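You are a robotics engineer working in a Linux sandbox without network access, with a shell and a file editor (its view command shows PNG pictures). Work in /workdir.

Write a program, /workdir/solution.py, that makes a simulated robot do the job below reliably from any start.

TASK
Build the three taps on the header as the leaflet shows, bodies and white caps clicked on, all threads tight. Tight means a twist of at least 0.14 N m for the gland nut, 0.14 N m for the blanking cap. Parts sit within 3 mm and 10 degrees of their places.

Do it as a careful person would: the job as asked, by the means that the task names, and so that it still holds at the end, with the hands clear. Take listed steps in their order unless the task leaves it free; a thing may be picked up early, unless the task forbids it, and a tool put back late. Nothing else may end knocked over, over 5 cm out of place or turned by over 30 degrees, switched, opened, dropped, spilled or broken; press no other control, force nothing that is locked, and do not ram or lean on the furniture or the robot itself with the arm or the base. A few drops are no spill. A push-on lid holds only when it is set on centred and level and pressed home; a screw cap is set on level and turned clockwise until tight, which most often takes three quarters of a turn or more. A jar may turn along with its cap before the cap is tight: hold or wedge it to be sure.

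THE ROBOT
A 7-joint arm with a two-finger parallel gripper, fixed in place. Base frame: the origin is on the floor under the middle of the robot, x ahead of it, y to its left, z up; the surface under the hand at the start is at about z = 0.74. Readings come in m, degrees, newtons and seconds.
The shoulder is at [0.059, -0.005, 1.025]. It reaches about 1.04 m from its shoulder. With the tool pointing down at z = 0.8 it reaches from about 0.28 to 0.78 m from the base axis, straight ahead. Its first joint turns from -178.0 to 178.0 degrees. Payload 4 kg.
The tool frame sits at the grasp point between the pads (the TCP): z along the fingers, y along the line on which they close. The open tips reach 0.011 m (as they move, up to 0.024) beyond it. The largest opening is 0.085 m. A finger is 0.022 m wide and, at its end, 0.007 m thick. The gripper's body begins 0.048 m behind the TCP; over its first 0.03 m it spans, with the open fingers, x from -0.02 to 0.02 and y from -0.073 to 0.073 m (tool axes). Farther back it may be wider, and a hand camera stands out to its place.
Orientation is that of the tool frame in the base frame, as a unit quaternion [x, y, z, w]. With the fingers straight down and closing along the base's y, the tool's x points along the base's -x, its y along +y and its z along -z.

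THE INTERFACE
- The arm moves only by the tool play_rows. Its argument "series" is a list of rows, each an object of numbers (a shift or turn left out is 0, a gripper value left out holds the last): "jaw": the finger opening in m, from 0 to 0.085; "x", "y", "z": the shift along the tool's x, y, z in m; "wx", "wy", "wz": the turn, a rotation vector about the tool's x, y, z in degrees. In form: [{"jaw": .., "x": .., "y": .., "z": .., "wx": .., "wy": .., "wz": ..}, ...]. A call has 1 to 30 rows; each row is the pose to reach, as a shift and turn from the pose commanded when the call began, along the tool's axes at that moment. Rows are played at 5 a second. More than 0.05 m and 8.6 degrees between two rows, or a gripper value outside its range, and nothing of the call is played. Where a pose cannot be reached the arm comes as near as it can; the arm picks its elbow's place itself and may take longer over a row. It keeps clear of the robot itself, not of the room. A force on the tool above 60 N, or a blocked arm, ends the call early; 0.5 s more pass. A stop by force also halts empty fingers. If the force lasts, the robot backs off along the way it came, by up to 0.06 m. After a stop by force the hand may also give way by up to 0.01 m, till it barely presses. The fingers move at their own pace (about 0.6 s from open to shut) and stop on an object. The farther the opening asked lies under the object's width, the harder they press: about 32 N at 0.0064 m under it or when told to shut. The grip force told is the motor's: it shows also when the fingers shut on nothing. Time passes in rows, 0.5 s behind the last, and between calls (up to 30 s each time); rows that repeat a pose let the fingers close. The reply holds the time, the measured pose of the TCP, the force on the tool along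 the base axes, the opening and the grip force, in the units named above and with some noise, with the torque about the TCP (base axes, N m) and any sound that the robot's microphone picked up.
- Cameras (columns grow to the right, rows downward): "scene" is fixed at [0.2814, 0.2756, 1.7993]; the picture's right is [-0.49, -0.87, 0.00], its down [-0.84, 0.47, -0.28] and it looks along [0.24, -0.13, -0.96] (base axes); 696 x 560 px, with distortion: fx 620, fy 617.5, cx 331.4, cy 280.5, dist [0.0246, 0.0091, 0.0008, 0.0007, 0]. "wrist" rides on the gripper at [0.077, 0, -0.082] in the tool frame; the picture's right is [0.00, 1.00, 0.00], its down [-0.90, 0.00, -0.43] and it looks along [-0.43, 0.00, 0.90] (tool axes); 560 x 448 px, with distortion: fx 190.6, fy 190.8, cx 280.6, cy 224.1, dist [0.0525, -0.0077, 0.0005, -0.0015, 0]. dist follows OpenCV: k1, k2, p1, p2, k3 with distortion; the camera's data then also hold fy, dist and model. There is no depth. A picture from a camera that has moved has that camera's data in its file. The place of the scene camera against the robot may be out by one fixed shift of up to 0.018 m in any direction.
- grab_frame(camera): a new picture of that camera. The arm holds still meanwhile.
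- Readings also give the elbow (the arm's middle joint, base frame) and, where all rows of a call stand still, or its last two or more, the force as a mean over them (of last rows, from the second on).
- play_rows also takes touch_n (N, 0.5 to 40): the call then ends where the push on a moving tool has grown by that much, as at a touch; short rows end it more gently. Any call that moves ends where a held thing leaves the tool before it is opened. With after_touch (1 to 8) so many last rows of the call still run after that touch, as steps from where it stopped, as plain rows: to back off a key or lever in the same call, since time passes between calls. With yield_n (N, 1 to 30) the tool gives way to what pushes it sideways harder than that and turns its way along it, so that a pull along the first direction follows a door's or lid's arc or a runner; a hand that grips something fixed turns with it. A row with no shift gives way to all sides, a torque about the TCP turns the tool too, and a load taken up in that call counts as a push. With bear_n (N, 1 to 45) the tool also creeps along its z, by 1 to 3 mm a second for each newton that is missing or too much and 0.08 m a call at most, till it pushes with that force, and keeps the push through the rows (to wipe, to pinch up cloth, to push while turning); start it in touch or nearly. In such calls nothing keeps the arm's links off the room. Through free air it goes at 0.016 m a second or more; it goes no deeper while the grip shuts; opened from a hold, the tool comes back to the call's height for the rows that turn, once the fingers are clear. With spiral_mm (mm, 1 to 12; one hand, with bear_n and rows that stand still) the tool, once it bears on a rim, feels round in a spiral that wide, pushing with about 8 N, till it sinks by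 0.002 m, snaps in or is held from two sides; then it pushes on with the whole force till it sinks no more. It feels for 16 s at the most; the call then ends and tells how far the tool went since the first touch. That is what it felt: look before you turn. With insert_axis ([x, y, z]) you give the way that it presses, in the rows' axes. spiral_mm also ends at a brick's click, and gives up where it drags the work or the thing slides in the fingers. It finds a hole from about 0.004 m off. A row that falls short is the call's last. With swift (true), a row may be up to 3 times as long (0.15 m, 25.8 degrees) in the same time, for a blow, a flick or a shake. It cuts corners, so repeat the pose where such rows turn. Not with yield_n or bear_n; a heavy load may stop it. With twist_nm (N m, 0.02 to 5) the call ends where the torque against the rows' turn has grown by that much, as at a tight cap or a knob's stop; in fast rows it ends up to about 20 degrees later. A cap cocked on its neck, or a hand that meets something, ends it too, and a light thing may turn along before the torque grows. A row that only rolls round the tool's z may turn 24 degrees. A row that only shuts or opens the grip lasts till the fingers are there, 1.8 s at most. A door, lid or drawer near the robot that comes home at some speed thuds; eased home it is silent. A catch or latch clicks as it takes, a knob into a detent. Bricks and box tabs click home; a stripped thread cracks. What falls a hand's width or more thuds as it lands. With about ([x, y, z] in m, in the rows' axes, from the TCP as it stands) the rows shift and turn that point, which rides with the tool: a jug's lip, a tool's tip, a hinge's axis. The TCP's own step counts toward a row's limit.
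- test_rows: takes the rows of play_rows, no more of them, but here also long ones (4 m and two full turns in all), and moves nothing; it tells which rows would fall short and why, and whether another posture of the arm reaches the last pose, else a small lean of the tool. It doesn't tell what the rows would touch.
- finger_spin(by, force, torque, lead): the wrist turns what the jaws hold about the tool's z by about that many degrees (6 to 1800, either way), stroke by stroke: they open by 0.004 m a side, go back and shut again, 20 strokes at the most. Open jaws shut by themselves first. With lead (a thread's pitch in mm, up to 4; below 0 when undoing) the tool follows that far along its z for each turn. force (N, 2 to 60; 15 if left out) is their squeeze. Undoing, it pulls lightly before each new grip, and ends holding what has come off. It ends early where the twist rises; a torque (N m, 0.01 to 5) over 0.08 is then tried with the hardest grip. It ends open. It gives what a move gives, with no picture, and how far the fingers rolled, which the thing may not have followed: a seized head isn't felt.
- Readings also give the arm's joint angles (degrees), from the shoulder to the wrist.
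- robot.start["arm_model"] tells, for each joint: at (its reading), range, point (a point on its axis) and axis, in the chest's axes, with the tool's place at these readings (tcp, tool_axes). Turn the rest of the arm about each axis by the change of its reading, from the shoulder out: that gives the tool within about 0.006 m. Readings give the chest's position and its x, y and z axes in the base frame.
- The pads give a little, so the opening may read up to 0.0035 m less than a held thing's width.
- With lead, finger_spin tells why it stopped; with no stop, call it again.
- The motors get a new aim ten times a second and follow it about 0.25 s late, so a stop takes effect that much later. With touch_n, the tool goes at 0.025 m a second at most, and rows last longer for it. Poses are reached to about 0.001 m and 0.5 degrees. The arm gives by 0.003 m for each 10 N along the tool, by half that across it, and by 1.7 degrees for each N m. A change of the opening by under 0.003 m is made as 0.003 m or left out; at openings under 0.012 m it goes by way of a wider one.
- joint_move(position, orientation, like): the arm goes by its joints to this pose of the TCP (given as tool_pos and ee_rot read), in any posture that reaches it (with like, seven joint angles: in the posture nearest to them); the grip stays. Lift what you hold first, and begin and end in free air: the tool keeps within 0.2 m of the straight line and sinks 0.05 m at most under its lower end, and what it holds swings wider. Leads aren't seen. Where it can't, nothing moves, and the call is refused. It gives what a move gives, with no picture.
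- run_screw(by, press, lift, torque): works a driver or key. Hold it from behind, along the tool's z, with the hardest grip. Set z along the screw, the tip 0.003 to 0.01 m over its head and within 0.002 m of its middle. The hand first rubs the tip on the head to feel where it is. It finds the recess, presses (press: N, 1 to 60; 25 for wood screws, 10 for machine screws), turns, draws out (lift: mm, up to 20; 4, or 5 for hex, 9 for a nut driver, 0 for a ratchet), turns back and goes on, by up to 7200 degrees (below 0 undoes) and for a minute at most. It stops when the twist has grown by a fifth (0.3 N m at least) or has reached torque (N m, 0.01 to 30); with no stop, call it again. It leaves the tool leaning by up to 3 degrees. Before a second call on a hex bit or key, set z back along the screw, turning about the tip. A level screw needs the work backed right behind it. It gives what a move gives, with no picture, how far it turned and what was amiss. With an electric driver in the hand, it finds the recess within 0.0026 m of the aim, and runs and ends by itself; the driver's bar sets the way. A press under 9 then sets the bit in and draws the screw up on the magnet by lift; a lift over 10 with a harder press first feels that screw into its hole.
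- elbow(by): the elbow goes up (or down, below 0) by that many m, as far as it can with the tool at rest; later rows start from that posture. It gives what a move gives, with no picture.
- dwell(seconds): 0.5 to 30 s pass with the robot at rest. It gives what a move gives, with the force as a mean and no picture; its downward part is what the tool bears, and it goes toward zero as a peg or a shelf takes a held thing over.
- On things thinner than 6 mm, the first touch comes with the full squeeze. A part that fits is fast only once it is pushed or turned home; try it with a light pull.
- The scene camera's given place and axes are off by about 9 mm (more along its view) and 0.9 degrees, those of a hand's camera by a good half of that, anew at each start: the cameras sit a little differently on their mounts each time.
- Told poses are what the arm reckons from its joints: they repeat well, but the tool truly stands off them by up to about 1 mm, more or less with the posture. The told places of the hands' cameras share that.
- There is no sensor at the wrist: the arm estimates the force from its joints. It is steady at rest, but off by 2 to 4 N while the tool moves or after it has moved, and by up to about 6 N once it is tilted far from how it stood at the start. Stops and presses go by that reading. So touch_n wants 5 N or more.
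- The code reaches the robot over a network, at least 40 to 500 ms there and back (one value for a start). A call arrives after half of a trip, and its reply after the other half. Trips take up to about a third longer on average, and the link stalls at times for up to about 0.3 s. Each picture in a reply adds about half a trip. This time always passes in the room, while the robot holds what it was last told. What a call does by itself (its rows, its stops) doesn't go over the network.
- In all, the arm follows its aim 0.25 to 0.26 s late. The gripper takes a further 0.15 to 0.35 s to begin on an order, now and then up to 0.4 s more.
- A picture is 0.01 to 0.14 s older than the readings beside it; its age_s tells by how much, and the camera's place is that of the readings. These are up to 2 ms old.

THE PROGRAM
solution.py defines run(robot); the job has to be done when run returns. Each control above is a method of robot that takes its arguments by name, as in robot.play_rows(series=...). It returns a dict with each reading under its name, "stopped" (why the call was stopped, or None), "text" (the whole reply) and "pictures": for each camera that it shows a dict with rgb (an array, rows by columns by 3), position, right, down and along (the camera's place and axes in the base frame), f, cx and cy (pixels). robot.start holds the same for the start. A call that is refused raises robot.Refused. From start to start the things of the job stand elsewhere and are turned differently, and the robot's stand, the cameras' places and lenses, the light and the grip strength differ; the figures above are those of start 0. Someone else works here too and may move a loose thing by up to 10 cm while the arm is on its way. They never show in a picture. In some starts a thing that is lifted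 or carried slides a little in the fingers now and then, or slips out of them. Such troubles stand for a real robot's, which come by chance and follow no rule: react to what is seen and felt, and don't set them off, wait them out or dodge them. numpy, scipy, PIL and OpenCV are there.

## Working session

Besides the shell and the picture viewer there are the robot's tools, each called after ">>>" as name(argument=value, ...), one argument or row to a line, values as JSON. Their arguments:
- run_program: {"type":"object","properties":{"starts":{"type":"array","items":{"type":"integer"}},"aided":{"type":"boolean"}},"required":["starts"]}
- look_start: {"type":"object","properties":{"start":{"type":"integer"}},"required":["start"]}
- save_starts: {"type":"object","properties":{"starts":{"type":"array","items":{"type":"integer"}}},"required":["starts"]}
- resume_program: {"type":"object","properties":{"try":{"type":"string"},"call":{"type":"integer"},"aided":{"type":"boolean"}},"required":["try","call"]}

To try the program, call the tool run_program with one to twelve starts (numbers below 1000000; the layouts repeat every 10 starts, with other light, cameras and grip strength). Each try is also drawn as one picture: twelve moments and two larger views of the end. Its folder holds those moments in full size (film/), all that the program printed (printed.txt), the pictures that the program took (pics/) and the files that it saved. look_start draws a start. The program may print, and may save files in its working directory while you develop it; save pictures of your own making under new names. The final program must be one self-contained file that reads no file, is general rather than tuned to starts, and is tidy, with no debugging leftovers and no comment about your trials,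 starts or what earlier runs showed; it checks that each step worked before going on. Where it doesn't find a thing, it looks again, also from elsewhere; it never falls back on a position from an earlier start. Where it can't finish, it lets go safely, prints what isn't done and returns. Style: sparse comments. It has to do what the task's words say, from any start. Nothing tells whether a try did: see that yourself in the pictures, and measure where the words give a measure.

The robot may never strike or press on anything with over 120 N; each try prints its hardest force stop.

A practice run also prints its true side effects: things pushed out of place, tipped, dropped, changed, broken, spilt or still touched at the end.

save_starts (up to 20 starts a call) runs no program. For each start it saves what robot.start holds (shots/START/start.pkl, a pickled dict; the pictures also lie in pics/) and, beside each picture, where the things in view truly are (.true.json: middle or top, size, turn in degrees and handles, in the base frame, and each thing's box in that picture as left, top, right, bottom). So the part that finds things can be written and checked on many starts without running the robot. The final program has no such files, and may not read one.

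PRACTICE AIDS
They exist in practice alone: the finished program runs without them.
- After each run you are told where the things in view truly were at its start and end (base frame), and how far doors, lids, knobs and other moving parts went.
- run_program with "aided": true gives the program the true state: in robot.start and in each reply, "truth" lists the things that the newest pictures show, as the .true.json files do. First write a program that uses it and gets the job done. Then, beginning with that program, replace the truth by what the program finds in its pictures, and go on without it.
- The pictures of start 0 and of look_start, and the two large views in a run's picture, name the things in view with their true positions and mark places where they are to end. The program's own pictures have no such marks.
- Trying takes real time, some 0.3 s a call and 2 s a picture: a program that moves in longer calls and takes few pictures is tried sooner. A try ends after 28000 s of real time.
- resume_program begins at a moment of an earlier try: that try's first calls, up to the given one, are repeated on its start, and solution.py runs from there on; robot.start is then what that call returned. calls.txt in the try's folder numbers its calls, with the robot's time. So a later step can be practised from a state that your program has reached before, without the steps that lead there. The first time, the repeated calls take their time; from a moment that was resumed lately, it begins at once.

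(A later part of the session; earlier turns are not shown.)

```bash
cd /workdir; cat src/c_job.py
```

```text
from b_arm import *  # DEV
def note(*a, **k): pass  # DEV


# ---------------------------------------------------------------- the job

@dataclass(frozen=True)
class Step:
    kind: Kind
    outlet: int
    seat: float  # height of the part's foot over the outlet's top, when home
    entry: float  # height of the top of what it goes onto
    rest: float = 0  # how far short of home it comes to rest, before it is pushed or turned
    turn: float = 0

    @property
    def place(self):
        return frame(OUTLETS[self.outlet] + (0, 0, self.seat), self.turn)

    def __str__(self):
        return f"{self.kind.name} on the {('HOT', 'COLD', 'RINSE', 'spare')[self.outlet]} outlet"


TIGHT = 0.14
TRAY_FLOOR = 4
REGRIP = 4  # the cost of setting a part down to grip it afresh
TAPS = range(3)
STEPS = ([Step(SEAL, i, -24, 0, 20) for i in TAPS] + [Step(BODY, i, -16, 0, 1.5, -90) for i in TAPS]
         + [Step(SPINDLE, i, 4, 34) for i in TAPS] + [Step(NUT, i, 23, 61, 6) for i in TAPS]
         + [Step(HANDLES[i], i, 39, 61) for i in TAPS] + [Step(CAP, i, 53, 61, 2) for i in TAPS]
         + [Step(BLANK, 3, -16, 0, 8)])


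@dataclass(eq=False)
class Part:
    kind: Kind
    pose: np.ndarray
    score: float

    @property
    def points(self):
        return moved(self.pose, self.kind.solid.points[::5])


@dataclass
class Grip:
    """A part's pose in the tool's frame, and the opening at which the pads meet it."""
    pose: np.ndarray
    width: float
    gap: float = 12

    @property
    def wide(self):
        return self.width + self.gap


def grips(kind):
    """The ways to hold a standing part, as (cost, grip)."""
    if kind in HANDLES or kind is SPINDLE:
        turns = range(0, 360, 90)
    else:
        turns = range(0, 360, 10)
    for turn in turns:
        by_wings = kind in HANDLES and turn % 180 != 0
        for lean in (0, 5, 10, 15, 20, 25, 30, 35, 40, 45, -5, -10, -15):
            for shift in (0, -3, 3, -6, 6) if kind is CAP or kind in HANDLES else (0,):
                sin, cos = np.sin(np.radians(abs(lean))), np.cos(np.radians(lean))
                width = 50 if by_wings else kind.width
                tool = hand((0, 0, kind.tips + 10 * cos + 11 * sin), turn, lean)
                tool = frame(moved(frame(yaw=turn), (shift, 0, 0))) @ tool
                tool = tool @ frame((0, 12.4 * (kind is SEAL), 10 - tip(width)))
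                cost = abs(lean) / 12 + 0.5 * (lean != 0) + abs(shift) / 3 + 2.5 * by_wings
                yield cost, Grip(inv(tool), width, 7 if kind is SEAL else 10)


def clutter(view, at, half, but=None):
    """Points on the sharp edges round a place: tray rims, pegs and other low things."""
    points = plane(at - half, at + half, TABLE + 13, 1)
    uv = view.pixels(points)
    free = view.clear().copy()
    for block in standing(but.kind).blocks + but.kind.solid.pipes if but else []:
        corners = view.pixels(moved(but.pose, np.vstack(block)))
        cv2.fillConvexPoly(free, cv2.convexHull(np.int32(corners.round())), 0)
    free = cv2.erode(view.sample(free, uv), np.ones((7, 7))) > 0.99
    shade = cv2.GaussianBlur(np.log(view.sample(view.rgb, uv).mean(2) + 10), (0, 0), 1)
    sharp = abs(shade - cv2.GaussianBlur(shade, (0, 0), 1.5)) * free
    labels = cv2.connectedComponents(np.uint8(sharp > 0.025))[1]
    large = np.bincount(labels.ravel(), sharp.ravel()) > 1.5
    return points[large[labels] & (labels > 0)][::5]


class Job:
    def __init__(self, robot):
        self.arm = Arm(robot)
        self.header = None
        self.built = HEADER
        self.done = []
        self.loose = []
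        self.doubted = []
        self.missed = []
        self.grip = None

    # ------------------------------------------------------------ getting about

    def obstacles(self, near, but=None):
        y, z = np.mgrid[-700:700:15, 0:250:15].reshape(2, -1)
        back = np.c_[BENCH[1, 0] - 50 + 0.6 * z, y, TABLE + z]
        points = np.vstack([back, moved(self.header, self.built.points[::4])]
                           + [part.points for part in self.loose if part is not but])
        return points[norm(points[:, :2] - near[:2], axis=1) < 200]

    def travel(self, goal, jaw=None, kind=None):
        """Up, across and down, with the fingers and what they hold over everything on the way."""
        arm = self.arm
        top = TABLE + 62
        if self.header is not None:
            points = moved(self.header, self.built.points[::10])
            way = np.linspace(arm.aim[:2, 3], goal[:2, 3], 30)
            top = points[norm(points[:, None, :2] - way, axis=2).min(1) < 120, 2].max(initial=top)
        hang = 25
        if kind is not None:
            hang = max(hang, *(pose[2, 3] - moved(pose @ self.grip.pose, kind.solid.points)[:, 2].min()
                               for pose in (arm.aim, goal))) + 4
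        height = top + hang + 6
        corners = [raised(pose, height - pose[2, 3]) for pose in (arm.aim, goal) if pose[2, 3] < height - 1]
        arm.move(*corners, goal, jaw=jaw, pace=40 if kind is None else 30)

    def look_down(self, at, clear=95):
        """A picture from straight above a place."""
        arm = self.arm
        obstacles = self.obstacles(at)
        options = []
        for heading in range(0, 360, 15):
            for lean in (0, 15, 30, 45):
                for more in (0, 40, 85):
                    pose = hand((0, 0, TABLE + clear + more), heading, lean)
                    pose[:2, 3] = at[:2] - (pose @ arm.mount)[:2, 3]
                    turn = abs(arm.roll(pose) - arm.roll(arm.aim))
                    options.append((arm.effort(pose) + turn / 200 + lean / 30 + more / 40, pose))
        pose = cheapest(options, lambda pose: crowding(pose, arm.opening, obstacles, 15))[1]
        if pose is None:
            raise Trouble('out of reach')
        self.travel(pose)
        return arm.look()

    # ------------------------------------------------------------ finding things

    def sweep(self, x=595):
        views = []
        for y in np.linspace(-430, 430, 6) * (1 if self.arm.aim[1, 3] < 0 else -1):
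            self.travel(hand((x, y, TABLE + 225), 0, 12), jaw=0)
            views.append(self.arm.look())
        return views

    def begin(self):
        self.arm.unwind()
        views = self.sweep()
        score, header = find_header(views)
        if score < 0.4:
            views += self.sweep(450)
            score, header = find_header(views)
        if score < 0.3:
            raise Trouble('the header is nowhere to be seen')
        self.header = header
        middle = moved(header, (34, -20, -20))
        azimuth = self.arm.azimuth(middle)
        close = []
        for roll, lean, side in ((0, 30, 0), (0, -15, 0), (100, 0, 25), (125, 0, 0), (40, 0, 0), (-45, 0, 0),
                                 (-100, 0, -25), (-125, 0, 0), (-90, -25, 0), (-90, 30, 0)):
            pose = hand((0, 0, header[2, 3] + 55), azimuth + roll, lean, side)
            camera = pose @ self.arm.mount
            sight = camera[:3, :3] @ (0, -0.25, 1)
            sight = unit(sight) * 0.7 + (0, 0, -0.3)
            pose[:2, 3] = (middle - camera[:3, 3] - sight * (middle[2] - camera[2, 3]) / sight[2])[:2]
            self.travel(pose)
            close.append(self.arm.look())
        self.header = calibrate(close + views, header, self.arm.mount)
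        note('calibrated', job=self, views=close + views)
        if mean_support(close, HEADER, self.header) < 0.4:
            raise Trouble('the header could not be measured')
        self.take_stock(views)

    def take_stock(self, views):
        self.loose = []
        built = moved(self.header, self.built.points[::4])
        built = built[built[:, 2] > self.header[2, 3] - 30]
        for kind in [BODY, SEAL, BLANK, *HANDLES, SPINDLE, NUT, CAP]:
            wanted = sum(step.kind is kind for step in STEPS if step not in self.done)
            for score, pose in find(views, kind) if wanted else []:
                taken = np.vstack([built] + [part.points for part in self.loose if part.score > 0.7 * score])
                if score > self.least(kind) and norm(taken[:, :2] - pose[:2, 3], axis=1).min() > 6.5 \
                        and all(norm((part.pose - pose)[:2, 3]) > 12 for part in self.loose):
                    self.loose.append(Part(kind, pose, score))
        note('stock', job=self)

    @staticmethod
    def least(kind):
        return 0.1 if kind is SPINDLE else 0.3

    def sight(self, kind):
        """A loose part of this kind, seen just now from above."""
        for attempt in range(3):
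            parts = [part for part in self.loose if part.kind is kind]
            if parts:
                part = max(parts, key=lambda part: part.score
                           - sum(norm(part.pose[:2, 3] - at) < 10 for at in self.doubted))
                at = part.pose[:3, 3]
                view = self.look_down(at)
                found = [locate([view], kind, at)] + find([view], kind, (at[:2] - 40, at[:2] + 40), 2)
                note('sight', kind=kind, found=found)
                for score, pose in sorted(found, key=lambda one: -one[0]):
                    if score > self.least(kind) and norm(pose[:2, 3] - at[:2]) < 15:
                        part.pose = pose
                        return part, view
                self.doubted.append(at[:2])
            self.take_stock(self.sweep() + (self.sweep(450) if attempt else []))
        raise RuntimeError(f'no {kind.name} is to be seen')

    def measure_header(self):
        """Finds the header anew, in case it has been shifted."""
        for attempt in range(3):
            if attempt:
                self.header = find_header(self.sweep() + (self.sweep(450) if attempt > 1 else []))[1] @ frame(
                    (0, 0, self.header[2, 3] - TABLE - OUTLET_HEIGHT))
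            views = [self.look_down(moved(self.header, at), 170) for at in ((-40, -25, 0), (110, -25, 0))]
            header = fit(views, self.built, self.header, (5, 5, 0.01, 0.01, 0.01, 3), (5, 3, 2, 1.5, 1.5))
            note('header', job=self, header=header, views=views)
            if mean_support(views, self.built, header) > 0.3:
                self.header = header
                return
        raise Trouble('the header is nowhere to be seen')

    # ------------------------------------------------------------ handling

    def placing(self, step, grip, obstacles):
        """The best turn of the part on its outlet for this grip, as (cost, place on the header)."""
        options = []
        for turn in range(0, 360, int(step.kind.period) or 15):
            place = step.place @ frame(yaw=turn)
            tool = self.header @ place @ inv(grip.pose)
            effort = self.arm.effort(raised(tool, step.entry - step.seat + 6))
            options.append((effort + abs(wrap(bearing(tool[:, 0]) - self.heading(step))) / 300, place))
        return cheapest(options, lambda place: 4 * crowding(self.header @ place @ inv(grip.pose), grip.wide, obstacles))

    def heading(self, step):
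        """The way along the header that the camera best faces."""
        along = bearing(self.header[:, 0])
        roll = wrap(along - self.arm.azimuth(moved(self.header, OUTLETS[step.outlet])))
        return along + 180 * (abs(roll) > 125)

    def over(self, step, tips, opening):
        """The hand upright over an outlet, its fingertips that far above the foot of the seated part."""
        at = moved(self.header, OUTLETS[step.outlet] + (0, 0, step.seat + tips + tip(opening)))
        return hand(at, self.heading(step))

    def neighbours(self, step):
        axis = moved(self.header, OUTLETS[step.outlet])
        points = self.obstacles(axis)
        return points[norm(points[:, :2] - axis[:2], axis=1) > 27]

    def plan_grip(self, step, part, view):
        arm = self.arm
        obstacles = self.obstacles(part.pose[:, 3], part)
        edges = clutter(view, part.pose[:3, 3], 60, part)
        neighbours = self.neighbours(step)
        options = []
        for cost, grip in grips(part.kind):
            tool = part.pose @ inv(grip.pose)
            cost += 3 * sum(norm((tool - bad)[:3, 3]) < 4 and tool[:3, 1] @ bad[:3, 1] > 0.95 for bad in self.missed)
            options.append((cost + arm.effort(raised(tool, 25)) + abs(arm.roll(tool) - arm.roll(arm.aim)) / 400, grip))

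        def extra(grip):
            tool = part.pose @ inv(grip.pose)
            return (4 * crowding(tool, grip.wide, obstacles) + crowding(tool, grip.wide, edges, 3)
                    + min(self.placing(step, grip, neighbours)[0], REGRIP))

        cost, grip = cheapest(options, extra)
        if grip is None:
            raise Trouble('out of reach')
        note('plan', cost=cost, grip=grip, part=part, obstacles=edges)
        return grip

    def pick(self, step):
        arm, kind = self.arm, step.kind
        part, above = self.sight(kind)
        views = [above]
        grip = self.plan_grip(step, part, above)
        tool = part.pose @ inv(grip.pose)
        low = raised(tool, kind.height - kind.tips + 8)
        high = raised(low, max(TABLE + 85 - low[2, 3], 5))
        if norm((low @ arm.mount - above.camera)[:2, 3]) < 50:
            self.travel(frame(np.r_[-70 * unit(tool[:2, 0]), 10]) @ high)
            views.append(arm.look())
        self.travel(high, jaw=grip.wide)
        if arm.feel(low, pace=5):
            raise Trouble('something is in the way of the hand')
        arm.move(low)
        views.append(arm.look())
        part.pose = fit(views, standing(kind), part.pose, (5, 5, 3, 0.01, 0.01, 5 if kind.period > 90 else 0.01))
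        score = likeness(views[-1:], kind, part.pose)
        note('pick', part=part, score=score, views=views)
        if score < 0.6 * self.least(kind):
            raise Trouble(f'the {kind.name} is no longer there')
        for floor in self.header[2, 3] - OUTLET_HEIGHT + np.array([0, TRAY_FLOOR]):
            if abs(part.pose[2, 3] - floor) < 1.6:
                part.pose = fit(views, standing(kind), raised(part.pose, floor - part.pose[2, 3]),
                                (2, 2, 0.01, 0.01, 0.01, 0.01), (1.5,))
        tool = part.pose @ inv(grip.pose)
        arm.move(raised(tool, kind.height - kind.tips + 4))
        self.missed.append(tool)
        if arm.feel(tool, pace=3) and arm.pose[2, 3] > tool[2, 3] + 2:
            raise Trouble('something is in the way of the fingers')
        arm.jaw(max(grip.width - 7, 0))
        if kind is SPINDLE and 1 < arm.opening - grip.width < 3:
            arm.jaw(grip.wide)
            arm.move(frame(part.pose[:3, 3], -40 * np.sign(arm.roll(tool))) @ frame(-part.pose[:3, 3]) @ tool)
            arm.jaw(0)
        note('gripped', arm=arm)
        if abs(arm.opening - grip.width) > (1 if kind is SPINDLE else 2.5):
            raise Trouble(f'the fingers missed the {kind.name}')
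        self.missed.pop()
        self.grip = grip
        self.loose.remove(part)
        arm.lift(20, pace=5)

    def holding(self):
        return self.grip is not None and self.arm.opening > self.grip.width - 3.5

    def set_down(self, kind):
        """Stands the held part on a free patch of the bench, within easy reach."""
        arm, grip = self.arm, self.grip
        near = np.array([470, np.clip(arm.aim[1, 3], -300, 300), TABLE])
        self.travel(hand(near + (-90, 0, 220), 0, 10), kind=kind)
        view = arm.look()
        things = np.vstack([self.obstacles(near), clutter(view, near, 260)])
        spots = plane(near - (70, 160, 0), near + (100, 161, 0), TABLE, 15).reshape(-1, 3)
        seen = view.sample(view.clear(), view.pixels(spots[:, None] + ring(45, 0))).min(1) > 0
        room = norm(spots[:, None, :2] - things[:, :2], axis=2).min(1, initial=80) * seen
        spot = spots[np.argmax(room - norm(spots - near, axis=1) / 20)]
        obstacles = self.obstacles(spot)
        tools = [frame(spot, yaw) @ inv(grip.pose) for yaw in range(0, 360, 15)]
        tool = cheapest([(arm.effort(raised(tool, 40)) + abs(arm.roll(tool)) / 300, tool) for tool in tools],
                        lambda tool: 4 * crowding(tool, grip.wide, obstacles))[1]
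        self.travel(raised(tool, 35), kind=kind)
        arm.feel(raised(tool, -6), pace=3)
        self.loose.append(Part(kind, frame(spot, bearing((tool @ grip.pose)[:, 0])), 1))
        note('set down', arm=arm, room=room.max())
        self.release(kind)

    def release(self, kind):
        self.arm.jaw(self.grip.wide if self.grip else kind.width + 10)
        self.grip = None
        self.arm.lift(kind.height - kind.tips + 15)

    def check_hold(self, view, kind):
        """Corrects the grip's pose from a picture; True if the part has slid in the fingers."""
        expected = view.tool @ self.grip.pose
        about = frame(moved(view.tool, (0, 0, 17)), bearing(view.tool[:, 0]))
        spin = 2 if kind.period > 90 else 0.01
        poses = [fit([view], kind.solid, expected, (1, 0.3, 0.3, 0.2, 0.5, spin), about=about)]
        poses += [fit([view], kind.solid, raised(expected, -drop), (1, 0.5, 1.5, 4, 4, spin), about=about)
                  for drop in (3, 6, 9)]
        scores = [mean_support([view], kind.solid, pose) for pose in poses]
        best = np.argmax(scores + np.array([0.08, 0, 0, 0]))
        note('hover', job=self, view=view, kind=kind, expected=expected, poses=poses, scores=scores, best=best)
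        self.grip.pose = inv(view.tool) @ poses[best]
        return best > 0

    def offer(self, step):
        """Brings the held part down on its outlet as far as it goes freely."""
        arm, kind, grip = self.arm, step.kind, self.grip
        cost, place = self.placing(step, grip, self.neighbours(step))
        if cost > REGRIP:
            raise Trouble('it has to be gripped another way')
        clear = step.entry - step.seat
        self.travel(raised(self.header @ place @ inv(grip.pose), clear + 16), kind=kind)
        view = arm.look()
        if self.check_hold(view, kind) and kind is not SPINDLE:
            raise Trouble('it has slid in the fingers')
        home = self.header @ place @ inv(grip.pose)
        height = clear + 8
        for dx, dy in ((0, 0), (0.8, 0), (-0.8, 0), (0, 0.8), (0, -0.8), (1.6, 0), (-1.6, 0)):
            tool = frame(moved(frame(yaw=bearing(home[:, 0])), (dx, dy, 0))) @ home
            arm.move(raised(tool, height), pace=8)
            arm.feel(raised(tool, step.rest - 5), pace=2.5)
            short = arm.pose[2, 3] - home[2, 3] - step.rest
            note('touch', arm=arm, short=short, tool=tool)
            if short < 2.5:
                return self.release(kind)
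            height = max(clear, short + step.rest) + 3
            arm.lift(height - short - step.rest)
        raise Trouble('it does not go on')

    def inspect(self, step):
        """How far the part on an outlet stands above its seat, and how far it is turned."""
        kind = step.kind
        self.travel(self.over(step, max(step.entry - step.seat, step.rest) + kind.height + 4, 45), jaw=45)
        views = [self.arm.look()]
        home = self.header @ step.place
        poses = [raised(home, gap) for gap in np.arange(-1, step.entry - step.seat + 2, 0.5)]
        pose = max(poses, key=lambda pose: likeness(views, kind, pose, kind.solid))
        if kind.period > 90:
            pose = best_turn(views, kind.solid, pose, np.arange(0, kind.period, 2) - kind.period / 2)
        pose = fit(views, kind.solid, pose, (0.1, 0.1, 2, 0.01, 0.01, 3 if kind.period > 90 else 0.01), (1.5, 1.5))
        score = likeness(views, kind, pose, kind.solid)
        gap, turn = pose[2, 3] - home[2, 3], bearing((inv(home) @ pose)[:, 0])
        note('inspect', job=self, step=step, pose=pose, score=score, gap=gap, turn=turn, view=views[0])
        return (gap, turn) if score > 0.1 else (None, None)

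    def press(self, step, opening, start, force):
        """Pushes the part down with the fingertips."""
        arm = self.arm
        home = self.over(step, step.kind.height, opening)
        arm.move(raised(home, start + 4), jaw=opening)
        arm.feel(raised(home, -1 - 0.8 * force), force, pace=1.5 if start < 10 else 3)
        note('click', arm=arm, short=arm.pose[2, 3] - home[2, 3])
        arm.move(raised(home, start + 12), pace=8)

    def straighten(self, step, gap, turn):
        kind = step.kind
        tool = self.over(step, gap + kind.tips, kind.width)
        self.arm.move(tool @ frame(yaw=-turn), jaw=kind.width + 10, pace=5)
        self.arm.jaw(max(kind.width - 7, 0))
        self.arm.play(self.arm.path([tool], 1))
        self.release(kind)

    def screw(self, step):
        arm, kind = self.arm, step.kind
        top = self.over(step, step.rest + kind.tips + 1, kind.width)[:3, 3]
        if kind is NUT:
            start, stroke = hand(top, arm.azimuth(top) + 120), 240
        else:
            start, stroke = hand(top, self.heading(step) + 40), 80
        wide, firm = kind.width + 9, kind.width - 9
        arm.move(raised(start, 25), jaw=wide)
        if arm.feel(start):
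            raise Trouble('something is in the way of the fingers')
        arm.jaw(firm)
        if abs(arm.opening - kind.width) > 2.5:
            raise Trouble(f'the {kind.name} is not there')
        sunk = 0
        for _ in range(int((step.rest * 180 + 900) / stroke)):
            lead = np.clip(step.rest + 1 - sunk, 0, stroke / 180)
            start, first = arm.aim, bearing(start[:, 0])
            poses = [start @ frame((0, 0, lead * turn / stroke), turn) for turn in range(8, stroke + 1, 8)]
            stiff = arm.play(poses, twist_nm=0.3)
            note('stroke', arm=arm, stiff=stiff)
            if (stiff or not lead) and self.tighten(wide):
                return self.release(kind)
            sunk += lead
            back = (first - bearing(arm.aim[:, 0]) + 20) % 360 - 20
            poses = [arm.aim @ frame(yaw=-turn) for turn in np.linspace(0, back, int(back / 23) + 2)]
            start = hand(top - (0, 0, sunk), first)
            arm.play(poses + [start] * 4, [(0, wide), (len(poses) + 2, firm)])
        raise Trouble('it does not get tight')

    def tighten(self, wide):
        """Turns on by degrees; True if the thread bears well over the twist asked for."""
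        arm = self.arm
        twists = []
        while len(twists) < 2 or len(twists) < 8 and twists[-1] < 0.5 and max(twists) > 0.2:
            arm.play([arm.aim @ frame(yaw=turn) for turn in (1, 2, 3, 3)])
            note('tighten', arm=arm)
            twists.append(arm.reply['moment'][2])
        arm.jaw(wide)
        note('slack', arm=arm)
        return max(twists) - max(arm.reply['moment'][2], 0) > 2.2 * TIGHT

    def secure(self, step):
        """Pushes or screws a part home; False if it is not on its outlet."""
        kind = step.kind
        for attempt in range(6):
            gap, turn = self.inspect(step)
            if gap is None:
                return False
            if abs(turn) > 5:
                self.straighten(step, gap, turn)
            elif kind is SEAL and gap > 2:
                self.press(step, 29.5, 24, 7)
            elif kind in (BODY, CAP) and 'snap' not in self.arm.heard:
                self.press(step, 0, 4, min(28 + 6 * attempt, 40))
            elif kind in (NUT, BLANK) and not self.tight:
                self.screw(step)
                self.tight = True
            else:
                return True
        raise Trouble('it does not go home')

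    def complete(self, step):
        offered = False
        for _ in range(8):
            try:
                if not offered:
                    self.pick(step)
                    self.arm.heard, self.tight = '', False
                    self.offer(step)
                    offered = True
                if self.secure(step):
                    return
                offered = False
            except Trouble as trouble:
                print(f'{step}: {trouble}')
                note('trouble', job=self)
                if self.holding():
                    self.set_down(step.kind)
                else:
                    self.release(step.kind)
        raise Trouble('gave up')

    def work(self):
        self.begin()
        for step in STEPS:
            note('step', step=step, arm=self.arm)
            self.complete(step)
            self.done.append(step)
            self.built = self.built.joined(step.kind.solid, step.place)
            if step.outlet == 2:
                self.measure_header()


def run(robot):
    job = Job(robot)
    try:
        job.work()
    except Trouble as trouble:
        print('Stopped:', trouble)
        job.arm.jaw(min(job.arm.opening + 10, 85))
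    job.arm.lift(60)
```

```bash
cd /workdir; ls dev; for f in sm st ed.py lg.py hv.py pk.py touch.py; do echo "--- $f"; cat dev/$f; done; ls runs | tail -30; df -h . | tail -1
```

```text
a.py
base0.py
base1.py
e1.py
e2.py
e3.py
e4.py
e5.py
e6.py
e7.py
e8.py
e9.py
ed.py
g1.pkl
geo.py
geo2.py
geo3.py
hv.py
lg.py
pk.py
pr
sm
st
t1.py
touch.py
vw.py
x1.py
--- sm
#!/bin/sh
for d in /workdir/runs/$1_*; do echo "#### $d"; grep -v '^$' $d/printed.txt | awk '/calibrated/{print;next} /^  step/{last=$0;next} /^[^ ]|STOP|^  File|Error|set down|heard: [^s]/{if(last!=""){print last; last=""} print} END{print "LAST", last}' | cut -c1-${2:-200}; done
--- st
#!/bin/sh
# st run start 'step text' [lines]
grep -v '^$' /workdir/runs/$1_start$2/printed.txt | sed -n "/step =.*$3/,\$p" | head -${4:-20} | cut -c1-${5:-190}
--- ed.py
class Ed:
    def __init__(s,f): s.f='/workdir/src/'+f; s.s=open(s.f).read()
    def rep(s,a,b):
        assert s.s.count(a)==1,(s.s.count(a),a)
        s.s=s.s.replace(a,b); open(s.f,'w').write(s.s)
    def between(s,a,z,b):
        assert s.s.count(a)==1,(s.s.count(a),a)
        i=s.s.index(a); j=s.s.index(z,i) if z else len(s.s)
        s.s=s.s[:i]+b+s.s[j:]; open(s.f,'w').write(s.s)
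--- lg.py
import sys,time,glob,pickle; sys.path.insert(0,'/workdir/src')
from c_job import *
from vw import grid,bright
np.set_printoptions(precision=1,suppress=True,linewidth=200)
def six(T): return np.r_[T[:3, 3], Rotation.from_matrix(T[:3, :3]).as_rotvec(degrees=True)]
KINDS={k.name:k for k in [SEAL,BODY,SPINDLE,NUT,CAP,BLANK]+HANDLES}
def P(o):
    T=frame(1000*np.array(o['tool_pos'])); T[:3,:3]=Rotation.from_quat(o['ee_rot']).as_matrix(); return T
class Run:
    def __init__(s,n,st='*'):
        s.dir=glob.glob(f'/workdir/runs/{int(n):03d}_start{st}')[0]
        s.log,s.notes=pickle.load(open(glob.glob(s.dir+'/**/log.pkl',recursive=True)[0],'rb'))
        c=[d for w,i,d in s.notes if w=='calibrated']
        s.mount=c[0]['mount'] if c else frame((77, 0, -82), pitch=-25.475) @ frame(yaw=90); s.header=c[0]['header'] if c else None
        s.pics=[i+1 for i,l in enumerate(s.log) if l[0]=='grab_frame']
    def view(s,n):
        pic=dict(s.log[n-1][2]['pictures']['wrist']); pic['rgb']=cv2.imdecode(pic['rgb'],1)
        o=[l[2] for l in s.log[:n] if l[2].get('tool_pos') is not None][-1]
        v=View(pic,P(o),o['opening']*1000,s.mount); v.truth=s.log[n-1][2].get('truth'); v.n=n; return v
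    def last(s,n,k): return [s.view(i) for i in [i for i in s.pics if i<=n][-k:]]
    def get(s,what,kind=''): return [(i,d) for w,i,d in s.notes if w==what and kind in d.get('kind','')]
def face(v,at,half,n=300,draw=(),txt='',g=.6,pts=None):
    at=np.array(at,float); c=v.camera[:3,3]; d=unit(at-c); r=unit(-v.camera[:3,0]+d*(v.camera[:3,0]@d)); dn=np.cross(d,r)
    q=(np.arange(n)-(n-1)/2)/n*2*half
    uv=v.pixels(at+q[None,:,None]*r+q[:,None,None]*dn); im=bright(np.clip(v.sample(v.rgb,uv,cv2.INTER_CUBIC),0,999),g).copy()
    def dots(X,col):
        X=X-c; X=X*(((at-c)@d)/(X@d))[:,None]+c-at
        for u in np.c_[X@r,X@dn]/(2*half)*n+(n-1)/2: cv2.circle(im,tuple(int(a) for a in np.clip(u*16,-1e6,1e6)),6,col,-1,cv2.LINE_AA,4)
    for (so,po),col in zip(draw,[(255,0,255),(0,255,255),(255,255,0)]): dots(moved(po,v.outline(so,po)[0]),col)
    if pts is not None: dots(pts,(255,0,0))
    cv2.putText(im,f'{v.n} {txt}',(3,12),0,.42,(0,255,0)); return im
--- hv.py
from lg import *
import collections
def hovers(runs):
    out=[]
    for n,s in runs:
        r=Run(n,s); pick=None
        for w,i,d in r.notes:
            if w=='pick': pick=(i,d)
            if w=='hover':
                k=KINDS[d['kind']]
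                j=[j for j in range(pick[0],i) if r.log[j][0]=='play_rows' and 'jaw' in r.log[j][1]['series'][0]][-1]
                v=r.view(i); g=inv(P(r.log[j][2]))@pick[1]['pose']; nom=inv(v.tool)@d['before']
                m=nom.copy(); at=(0,0,k.tips+5); m[[0,2],3]+=(moved(g,at)-moved(nom,at))[[0,2]]
                T=[t for t in v.truth or [] if t['name'].split()[-1]==k.name.split()[-1] and norm(np.array(t['centre'])*1000-moved(d['before'],(21*(k is BODY),0,k.height/2)))<14]
                out.append(dict(s=s,i=i,kind=k,v=v,nom=nom,meas=m,T=T[0] if T else None,header=d['header'],done=d['done'],pick=(r.last(pick[0],pick[1]['n']),pick[1]['pose'])))
    return out
if __name__=='__main__':
    H=hovers([(15,s) for s in range(30,40)])
    D=collections.defaultdict(list)
    for h in H:
        v,k=h['v'],h['kind']; e=v.tool@h['meas']; about=frame(moved(v.tool,(0,0,17)),bearing(v.tool[:,0])); A=frame(e[:3,3],bearing(v.tool[:,0]))
        p=fit([v],k.solid,e,(1,1,.01,.01,.01,2 if k.period>90 else .01),(2,1.5,1.5),about=about)
        t=(inv(A)[:3,:3]@(np.array(h['T']['centre'])*1000-moved(e,(21*(k is BODY),0,k.height/2))-(0,0,810-h['header'][2,3]))) if h['T'] else np.full(3,np.nan)
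        D[k.name.replace('red ','').replace('blue ','').replace('orange ','')].append(np.r_[(h['meas']-h['nom'])[[0,2],3],six(inv(A)@p@inv(e)@A)[:2],mean_support([v],k.solid,p),t,h['T']['tilt'] if h['T'] else np.nan])
    np.set_printoptions(precision=2)
    for k,d in D.items(): print(k,len(d),'\n  mean',np.nanmean(d,0),'\n  std ',np.nanstd(d,0),'\n  min ',np.nanmin(d,0),'\n  max ',np.nanmax(d,0))
--- pk.py
from lg import *
def picks(runs,kind):
    out=[]
    for n,s in runs:
        r=Run(n,s); table=r.header[2,3]-70
        for i,d in r.get('pick',kind):
            V=r.last(i,d['n']); k=KINDS[d['kind']]
            T=[t for v in V[::-1] for t in v.truth or [] if t['name'].split()[-1]==k.name.split()[-1] and norm(np.array(t['centre'])*1000-moved(d['pose'],(21*(k is BODY),0,k.height/2)))<14]
            out.append(dict(s=s,i=i,V=V,kind=k,pose=d['pose'],table=table,T=T[0] if T else None))
    return out
RUNS=[(15,s) for s in range(30,40)]
--- touch.py
import re,glob,sys,collections
D=collections.defaultdict(list)
for f in sorted(glob.glob(f'/workdir/runs/{sys.argv[1]}_*/printed.txt')):
    s=f.split('start')[1].split('/')[0]; T=[]
    for l in open(f):
        if l.startswith('  step'): kind=l.split('= ')[1].split(' on ')[0].split()[-1 if 'cap' not in l else 0]; T=[]
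        if l.startswith('  hover'): T=[]
        if l.startswith('  touch'): T.append(float(re.search(r'short=(\S+)',l)[1]))
        if l.startswith('  inspect') and T:
            D[kind].append(f"{s}:"+','.join(f'{t:.1f}' for t in T)+'>'+l.split()[4]+'('+l.split()[2][1:]+')'); T=[]
for k,v in D.items(): print(k,' '.join(v),'\n')
011_start1
012_start20
012_start21
012_start22
012_start23
012_start24
012_start25
012_start26
012_start27
012_start28
012_start29
013_start24
014_start30
014_start31
014_start32
014_start33
014_start35
014_start36
015_start30
015_start31
015_start32
015_start33
015_start34
015_start35
015_start36
015_start37
015_start38
015_start39
016_start31
017_start31
/dev/vda        252G  2.9G   79G   4% /
```

View /workdir/runs/015_start30/film.png

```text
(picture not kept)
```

```bash
cd /workdir/dev; ./sm 015 150 | grep -v calibrated | awk '!s[$0]++' | head -120
```

```text
#### /workdir/runs/015_start30
  step =========== white cap on the RINSE outlet t=952 #471
white cap on the RINSE outlet: it has slid in the fingers
  set down t=987 #487 p=[407.6  19.1 770.6] psi=0 F=[-0.7 -0.1 -0.1] Mz=0.12 op=16.8 gf=22.8  room=80.00
LAST   step =========== blanking cap on the spare outlet t=1032 #516
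#### /workdir/runs/015_start31
  step =========== seal on the RINSE outlet t=124 #70
seal on the RINSE outlet: it does not go home
Stopped: gave up
LAST 
#### /workdir/runs/015_start32
  step =========== white cap on the RINSE outlet t=996 #494
Traceback (most recent call last):
  File "solution.py", line 1235, in run
  File "solution.py", line 1170, in run
  File "solution.py", line 1160, in work
  File "solution.py", line 1140, in complete
  File "solution.py", line 931, in pick
  File "solution.py", line 863, in sight
    raise RuntimeError(f'no {kind.name} is to be seen')
RuntimeError: no white cap is to be seen
#### /workdir/runs/015_start33
  step =========== seal on the COLD outlet t=118 #57
seal on the COLD outlet: it does not go home
seal on the COLD outlet: it does not go on
  set down t=288 #161 p=[415.1 -39.5 766.6] psi=-5 F=[ 0.7 -0.8  1.8] Mz=0.0 op=9.2 gf=26.7  room=80.00
  set down t=352 #200 p=[415.7 -38.8 767.4] psi=0 F=[-0.6 -0.4  2.3] Mz=-0.07 op=9.6 gf=26.9  room=80.00
  set down t=416 #239 p=[416.2 -39.6 766.9] psi=-0 F=[-0.1 -0.8  0.9] Mz=-0.14 op=8.8 gf=29.3  room=80.00
  set down t=522 #293 p=[413.6 -40.4 767.4] psi=-10 F=[-0.7 -0.2  0.4] Mz=0.06 op=9.2 gf=28.0  room=80.00
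  set down t=586 #332 p=[415.1 -39.9 767.2] psi=-5 F=[-0.4 -1.1  0.7] Mz=-0.01 op=10.0 gf=33.1  room=80.00
  set down t=650 #371 p=[415.5 -40.  767. ] psi=0 F=[ 0.1 -0.7  0.7] Mz=-0.04 op=9.2 gf=31.6  room=80.00
#### /workdir/runs/015_start34
LAST   step =========== blanking cap on the spare outlet t=927 #479
#### /workdir/runs/015_start35
  step =========== spindle on the HOT outlet t=303 #165
spindle on the HOT outlet: the spindle is no longer there
  step =========== spindle on the COLD outlet t=392 #223
spindle on the COLD outlet: the spindle is no longer there
  step =========== spindle on the RINSE outlet t=477 #279
spindle on the RINSE outlet: the fingers missed the spindle
  step =========== white cap on the HOT outlet t=1009 #494
white cap on the HOT outlet: the white cap is no longer there
  step =========== white cap on the RINSE outlet t=1134 #566
#### /workdir/runs/015_start36
  step =========== red handle on the HOT outlet t=842 #389
red handle on the HOT outlet: the red handle is no longer there
  step =========== white cap on the RINSE outlet t=1081 #521
#### /workdir/runs/015_start37
  step =========== white cap on the HOT outlet t=814 #418
white cap on the HOT outlet: it has slid in the fingers
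Stopped: the arm fell short of its aim
    # 437 ['heard: thud']
#### /workdir/runs/015_start38
  step =========== spindle on the COLD outlet t=304 #186
spindle on the COLD outlet: the fingers missed the spindle
  step =========== gland nut on the RINSE outlet t=605 #317
gland nut on the RINSE outlet: it does not get tight
  step =========== white cap on the HOT outlet t=874 #451
  set down t=903 #467 p=[430.5 217.8 771.1] psi=25 F=[-0.1  1.9  2.8] Mz=0.16 op=16.6 gf=25.6  room=80.00
  step =========== white cap on the COLD outlet t=962 #506
#### /workdir/runs/015_start39
  step =========== spindle on the RINSE outlet t=386 #203
  step =========== white cap on the HOT outlet t=1042 #487
```

```bash
cd /workdir/dev; ./st 015 30 'gland nut on the HOT' 28 170; echo; ./st 015 30 'blanking' 60 130 | grep -v '^  tighten' | head -40
```

```text
  step =========== gland nut on the HOT outlet t=414 #240
  sight #242 0.86[ 794.1 -185.6  744.6] 0.86[ 794.1 -185.6  744.2] 0.16[ 758.5 -184.1  742.3]
  plan cost 1.7 psi -0 lean 10 w 36 crowd 0.0
  pick #246 0.52 [ 794.1 -185.8  744.    -0.     0.     0. ] TRUE[ 794. -186.  752.] y147.0 t0
  gripped t=430 #249 p=[ 792.  -185.3  771.3] psi=0 F=[-0.  -0.1  0.5] Mz=0.19 op=36.9 gf=32.5 
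  hover #252 psi -11 dH [ 0. -0.  0.] 0.46 dG [-0.2 -0.1 -0.1 -0.   0.2 -0. ] [0.54, 0.58, 0.58, 0.26] mid [425.2 177.1 894.5] TRUE[425. 177. 895.] y136.0 t1
  touch t=444 #254 p=[423.7 177.7 866.3] psi=-11 F=[-0.6 -0.9 -0.4] Mz=0.14 op=36.9 gf=32.7  short=-0.03 off [-0.3 -0.4]
  inspect #258 0.57 gap 6.3 turn 0.0 TRUE[426. 177. 847.] y136.0 t0
  stroke t=465 #262 p=[426.1 177.4 864.3] psi=-94 F=[-0.1  1.1 -0.6] Mz=0.13 op=36.4 gf=28.3  stiff=False
  stroke t=478 #264 p=[426.  177.5 863. ] psi=-94 F=[0.5 0.1 0. ] Mz=0.18 op=36.9 gf=28.0  stiff=False
  stroke t=492 #266 p=[426.3 177.7 861.6] psi=-94 F=[-0.7  0.2 -0.4] Mz=0.18 op=35.6 gf=31.9  stiff=False
  stroke t=506 #268 p=[426.1 177.5 860.2] psi=-94 F=[ 0.  -1.2  0.2] Mz=0.15 op=36.4 gf=29.3  stiff=False
  stroke t=517 #270 p=[425.7 177.3 859.9] psi=22 F=[-0.6 -1.1 -0.1] Mz=-0.14 op=36.9 gf=29.9  stiff=True
  tighten t=519 #271 p=[425.7 177.3 859.9] psi=20 F=[-0.1  0.2  0. ] Mz=0.51 op=36.9 gf=29.7 
  tighten t=520 #272 p=[425.9 177.3 859.9] psi=17 F=[0.2 0.5 0.4] Mz=0.36 op=36.4 gf=29.0 
  tighten t=522 #273 p=[425.6 177.2 859.9] psi=14 F=[-0.5  0.8 -1.6] Mz=0.3 op=36.0 gf=26.6 
  tighten t=524 #274 p=[425.7 177.4 859.9] psi=11 F=[-1.9  0.  -0.2] Mz=0.38 op=35.2 gf=32.1 
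  tighten t=525 #275 p=[425.6 177.4 859.9] psi=9 F=[-1.2  0.6 -1.1] Mz=0.8 op=35.2 gf=32.2 
  slack t=527 #276 p=[425.6 177.4 859.9] psi=8 F=[-1.4  0.7 -1.4] Mz=0.06 op=45.6 gf=0.0 
  inspect #280 0.60 gap 0.1 turn 0.0 TRUE[426. 177. 841.] y136.0 t0
  step =========== gland nut on the COLD outlet t=532 #280
  sight #282 0.55[796.8   8.4 739.8] 0.55[796.8   8.5 740.8] 0.10[767.1  24.2 743.3]
  plan cost 1.3 psi -30 lean 10 w 36 crowd 0.0
  pick #286 0.66 [796.9   8.5 739.9  -0.   -0.    0. ] TRUE[796.   8. 748.] y-120.0 t0
  gripped t=546 #289 p=[795.1   9.4 767.5] psi=-30 F=[-0.4  0.5 -0.4] Mz=0.07 op=35.2 gf=26.4 
  hover #292 psi -12 dH [0.2 0.3 0. ] 0.40 dG [-0.6 -0.1 -0.  -0.  -0.2  0. ] [0.36, 0.38, 0.25, 0.26] mid [499.8 162.6 895. ] TRUE[500. 162. 895.] y-102.0 t0
  touch t=559 #294 p=[499.  163.1 866.8] psi=-12 F=[-2.3 -1.1  0.4] Mz=0.16 op=35.2 gf=26.1  short=0.49 off [-0.2  0.1]
  inspect #298 0.53 gap 5.9 turn -0.0 TRUE[501. 162. 847.] y-102.0 t0

  step =========== blanking cap on the spare outlet t=1032 #516
  sight #518 0.83[694.2 411.4 744.8] 0.83[694.2 411.4 744.5] 0.01[678.  390.5 741.4]
  plan cost 1.5 psi 30 lean 10 w 35.5 crowd 0.0
  pick #522 0.65 [694.4 411.4 744.2  -0.   -0.    0. ] 
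  gripped t=1048 #525 p=[692.6 409.9 778.3] psi=30 F=[-1.9 -0.3  0.1] Mz=0.03 op=35.2 gf=32.1 
  hover #528 psi -11 dH [-0.8 -0.6  0.4] 0.40 dG [-0.6 -0.   0.  -0.  -0.1 -0. ] [0.59, 0.6, 0.32, 0.49] mid [640.3 134.1 836.7] 
  touch t=1059 #530 p=[640.  134.5 834. ] psi=-11 F=[-1.7 -0.1  0.4] Mz=0.16 op=35.2 gf=32.2  short=-2.33 off [-0.4 -0.1]
  inspect #534 0.58 gap 6.6 turn -0.0 
  stroke t=1074 #538 p=[641.7 134.1 835.9] psi=-52 F=[-0.6 -1.1  0. ] Mz=0.27 op=35.6 gf=27.2  stiff=False
  stroke t=1081 #540 p=[642.  134.  835.2] psi=-51 F=[-1.6  1.1 -0.8] Mz=0.05 op=36.0 gf=27.6  stiff=False
  stroke t=1089 #542 p=[641.6 134.3 834.7] psi=-52 F=[-0.5  0.3 -0.9] Mz=0.07 op=35.6 gf=32.2  stiff=False
  stroke t=1097 #544 p=[641.5 134.4 834.4] psi=-52 F=[-2.  -0.9 -0.4] Mz=0.12 op=36.0 gf=32.4  stiff=False
  stroke t=1104 #546 p=[641.7 134.2 834.2] psi=-52 F=[-0.8  0.4 -0.8] Mz=0.1 op=35.2 gf=32.6  stiff=False
  stroke t=1111 #548 p=[641.6 134.5 833.5] psi=-51 F=[-0.5  0.  -0.3] Mz=0.04 op=36.0 gf=28.3  stiff=False
  stroke t=1118 #550 p=[641.9 134.1 833.6] psi=-52 F=[-1.8 -1.  -0.2] Mz=0.03 op=36.0 gf=32.4  stiff=False
  stroke t=1125 #552 p=[641.7 134.4 832.6] psi=-52 F=[ 0.3  0.5 -0.4] Mz=0.15 op=36.0 gf=32.1  stiff=False
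  stroke t=1132 #554 p=[642.1 133.8 832.7] psi=-52 F=[-1.8  1.2  0.2] Mz=0.05 op=35.6 gf=32.0  stiff=False
  stroke t=1139 #556 p=[641.7 134.3 831.9] psi=-52 F=[-1.  -1.2 -0.7] Mz=0.09 op=35.6 gf=27.4  stiff=False
  stroke t=1146 #558 p=[641.9 134.1 832.1] psi=-51 F=[-1.1  0.4  0.5] Mz=0.12 op=36.0 gf=27.2  stiff=False
  stroke t=1153 #560 p=[641.5 134.5 830.8] psi=-52 F=[-0.8 -1.1 -0.4] Mz=0.02 op=35.6 gf=32.0  stiff=False
  stroke t=1159 #562 p=[642.  133.9 831.4] psi=-52 F=[-1.7  0.6 -0.8] Mz=0.13 op=36.0 gf=32.7  stiff=False
  stroke t=1165 #564 p=[641.3 134.1 830.3] psi=-14 F=[-1.4  1.2  1.1] Mz=-0.31 op=35.6 gf=32.1  stiff=True
  slack t=1170 #567 p=[641.1 134.2 830.3] psi=-19 F=[-0.7  0.2  0.8] Mz=0.0 op=44.4 gf=0.0 
  inspect #571 0.63 gap -0.3 turn 0.0 
```

```bash
cd /workdir/dev; python touch.py 015 | cut -c1-1500; python touch.py 014 | head -1; python touch.py 012 | head -1; ./st 015 31 'seal on the RINSE' 30 170
```

```text
seal 30:1.9>15.0(.39) 30:0.3>1.2(.37) 30:0.2>0.3(.43) 31:0.3>0.3(.48) 31:1.4>0.0(.45) 31:1.9>14.4(.31) 32:0.0>-0.4(.47) 32:-0.0>-0.8(.41) 32:0.2>0.0(.49) 33:2.0>18.3(.51) 33:1.9>19.4(.31) 34:0.5>-0.3(.50) 34:1.7>0.2(.47) 34:0.5>-0.6(.50) 35:-0.1>-0.5(.34) 35:-0.2>-0.6(.45) 35:1.1>-0.3(.46) 36:0.8>14.9(.63) 36:0.0>-1.1(.27) 36:1.1>0.0(.34) 37:1.7>19.0(.46) 37:0.6>1.1(.34) 37:0.3>0.6(.39) 38:0.1>-1.0(.49) 38:1.9>0.1(.46) 38:0.1>-1.6(.48) 39:0.3>0.3(.50) 39:0.2>1.2(.46) 39:0.3>-1.0(.50) 

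body 30:-0.1>1.2(.53) 30:0.4>1.0(.54) 30:-0.1>1.5(.60) 32:-0.7>0.8(.63) 32:0.2>1.6(.59) 32:-0.0>0.9(.55) 34:-0.1>1.8(.63) 34:-0.1>1.3(.59) 34:-0.5>1.5(.59) 35:0.1>2.0(.61) 35:-0.3>1.7(.57) 35:-0.2>1.4(.60) 36:-0.0>0.6(.52) 36:0.5>0.6(.50) 36:-0.1>0.8(.59) 37:0.3>1.0(.51) 37:0.2>1.2(.56) 37:-0.2>2.1(.58) 38:0.5>2.1(.61) 38:-0.5>1.1(.56) 38:0.3>1.0(.55) 39:0.1>1.3(.58) 39:-0.4>1.3(.60) 39:-0.2>0.9(.57) 

spindle 30:1.9>1.4(.38) 30:27.8,28.4,0.1>-2.2(.35) 30:0.5>-0.4(.39) 32:0.0>-1.0(.22) 32:-1.8>-1.0(.23) 32:-1.4>-1.2(.26) 34:-0.3>-2.3(.16) 34:0.1>-2.0(.24) 34:-0.0>0.3(.25) 35:-0.8>-1.2(.24) 35:26.8,27.7,-1.0>0.8(.25) 35:1.9>0.6(.25) 36:-0.1>-0.2(.38) 36:0.5>-0.7(.38) 36:-0.7>-1.1(.35) 37:1.9>1.1(.34) 37:2.4>-0.5(.30) 37:-0.0>-1.7(.28) 38:-0.2>-2.4(.23) 38:-0.0>0.1(.28) 38:28.0,-0.2>0.2(.31) 39:0.2>-2.8(.22) 39:0.2>-1.7(.27) 39:-0.1>-0.1(.25) 

nut 30:-0.0>6.3(.57) 30:0.5>5.9(.53) 30:0.4>6.3(.62) 32:1.1>6.9(.57) 32:0.2>6.4(.59) 32:0.2>6.3(.56) 34:0.5>6.0(.65) 34:0.2>6.7(.58) 34:0.1>6.0(.60) 35:-0.1>6.3(.62) 35:-0.1>6.3(.56) 35:0.1>5.9(.61) 36:0.6>6.3(.65) 36:0.3>6.1(.61) 36:-0.6>5.8(.50) 37:0.0>6.1(.53) 37:-0.1>6.6(.56) 37:-0.1>6.1(.51) 38:0.2>6.3(.60) 38:0.1>6.0(.58) 38:0.3>6.2(.60) 39:-0.1>6.3(.65) 39:0.2>6.2(.57) 39:0.2>6.1(.59) 

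handle 30:20.2,0.5>0.5(.46) 30:-0.2>-0.6(.53) 30:0.6>0.8(.58) 32:0.4>-0.1(.59) 32:0.9>0.1(.57) 32:0.1>0.8(.63) 34:0.1>-0.5(.59) 34:-0.1>0.1(.53) 34:-0.1>-0.4(.58) 35:0.4>-0.1(.62) 35:0.4>0.6(.58) 35:0.3>0.6(.62) 36:0.4>0.2(.53) 36:20.3,20.6,-0.0>0.8(.52) 36:0.5>0.4(.55) 37:-0.6>0.1(.54) 37:-1.1>0.1(.53) 37:0.5>0.1(.59) 38:-0.5>-0.9(.59) 38:0.4>0.5(.54) 38:-0.0>-0.3(.59) 39:-0.5>-0.3(.63) 39:0.1>-0.4(.60) 39:0.7>0.8(.59) 

white 30:-0.9>2.1(.55) 30:-0.6>1.8(.57) 30:-0.6>2.6(.54) 32:0.2>1.7(.73) 32:-0.1>1.5(.60) 34:-0.9>1.9(.48) 34:-0.3>2.2(.46) 34:-0.4>2.1(.50) 35:-1.0>1.1(.65) 35:-0.4>1.3(.57) 36:-0.5>1.9(.57) 36:-1.0>2.9(.55) 38:-0.6>2.2(.37) 

blanking 30:-2.3>6.6(.58) 34:-2.4>5.8(.67) 

seal 31:-0.0>-1.6(.48) 31:0.1>-0.2(.46) 31:1.8>-0.7(.46) 32:0.2>-0.8(.46) 32:-0.1>-0.1(.45) 32:-0.4>0.1(.47) 33:1.4>14.9(.47) 33:1.8>16.6(.46) 33:0.4>0.2(.44) 35:-0.0>-0.4(.47) 35:1.2>-1.2(.45) 35:-0.0>0.2(.47) 36:0.0>-0.6(.37) 36:1.4>-0.9(.28) 36:-0.3>-0.5(.31) 
  step =========== seal on the RINSE outlet t=124 #70
  sight #72 0.84[525.  372.2 743.7] 0.84[525.  372.2 743.4]
  plan cost 0.0 psi -70 lean -0 w 11 crowd 0.8
  pick #76 0.72 [525.  372.3 744.3   0.    0.   -0. ] TRUE[525. 372. 748.] y-90.0 t0
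  gripped t=136 #79 p=[513.3 368.4 772.2] psi=-70 F=[-1.1 -0.4  1.5] Mz=0.18 op=9.0 gf=27.6 
  hover #82 psi -85 dH [ 0.4  0.2 -0.2] 0.57 dG [-0.2  0.2  0.1  0.  -0.   0. ] [0.61, 0.64, 0.39, 0.4] mid [590.1 126.2 829.6] TRUE[590. 126. 830.] y-103.0 t1
  touch t=145 #84 p=[577.8 125.5 836.1] psi=-85 F=[-1.1  0.   1.4] Mz=0.14 op=9.0 gf=27.7  short=1.90 off [0.3 0.5]
  inspect #88 0.31 gap 14.4 turn 0.0 TRUE[592. 127. 808.] y-100.0 t24
  click t=152 #90 p=[589.5 125.6 835.3] psi=-90 F=[-1.1  1.  -2.1] Mz=0.04 op=29.1 gf=0.2  short=17.74
  inspect #93 0.32 gap 14.7 turn 0.0 TRUE[592. 127. 808.] y-99.0 t24
  click t=158 #95 p=[590.  126.5 835.7] psi=-90 F=[ 0.5 -0.2 -1. ] Mz=0.08 op=29.1 gf=0.3  short=18.14
  inspect #98 0.32 gap 14.8 turn -0.0 TRUE[592. 127. 808.] y-99.0 t24
  click t=164 #100 p=[588.9 126.  832.4] psi=-90 F=[-2.  -0.3 -2.7] Mz=-0.01 op=29.4 gf=0.8  short=14.84
  inspect #103 0.31 gap 14.4 turn 0.0 TRUE[593. 127. 808.] y-97.0 t29
  click t=170 #105 p=[589.5 125.8 832. ] psi=-90 F=[-1.   1.8 -2.2] Mz=0.04 op=29.1 gf=0.1  short=14.44
  inspect #108 0.31 gap 14.6 turn 0.0 TRUE[592. 127. 808.] y-97.0 t27
  click t=176 #110 p=[589.2 126.2 829.5] psi=-90 F=[-0.9  1.7  2. ] Mz=0.09 op=29.1 gf=0.3  short=11.94
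  inspect #113 0.32 gap 14.6 turn 0.0 TRUE[592. 127. 808.] y-97.0 t26
  click t=182 #115 p=[589.3 126.6 834.3] psi=-90 F=[-1.6  0.5 -1.1] Mz=-0.01 op=29.1 gf=0.9  short=16.74
seal on the RINSE outlet: it does not go home
  trouble t=184 #116 p=[590.9 126.4 853.9] psi=-90 F=[-0.2  0.6 -1.6] Mz=0.0 op=29.1 gf=0.0 
  inspect #120 0.32 gap 14.5 turn 0.0 TRUE[592. 127. 808.] y-97.0 t26
  click t=191 #122 p=[589.  126.7 832.6] psi=-90 F=[ 0.3  1.1 -0.7] Mz=0.1 op=29.1 gf=0.1  short=15.04
  inspect #125 0.32 gap 14.5 turn 0.0 TRUE[592. 126. 808.] y-97.0 t26
  click t=198 #127 p=[589.1 126.9 832.7] psi=-90 F=[ 1.5 -0.4 -1.7] Mz=0.06 op=29.1 gf=0.1  short=15.14
  inspect #130 0.31 gap 14.4 turn -0.0 TRUE[592. 127. 808.] y-96.0 t28
  click t=203 #132 p=[589.1 126.7 833.7] psi=-90 F=[-0.3  1.6 -1.1] Mz=0.11 op=29.1 gf=0.5  short=16.14
  inspect #135 0.30 gap 14.8 turn 0.0 TRUE[592. 127. 808.] y-95.0 t29
  click t=210 #137 p=[589.1 126.8 829.4] psi=-90 F=[1.4 1.3 0.7] Mz=0.07 op=29.4 gf=1.1  short=11.84
  inspect #140 0.32 gap 14.1 turn 0.0 TRUE[593. 127. 808.] y-96.0 t29
```

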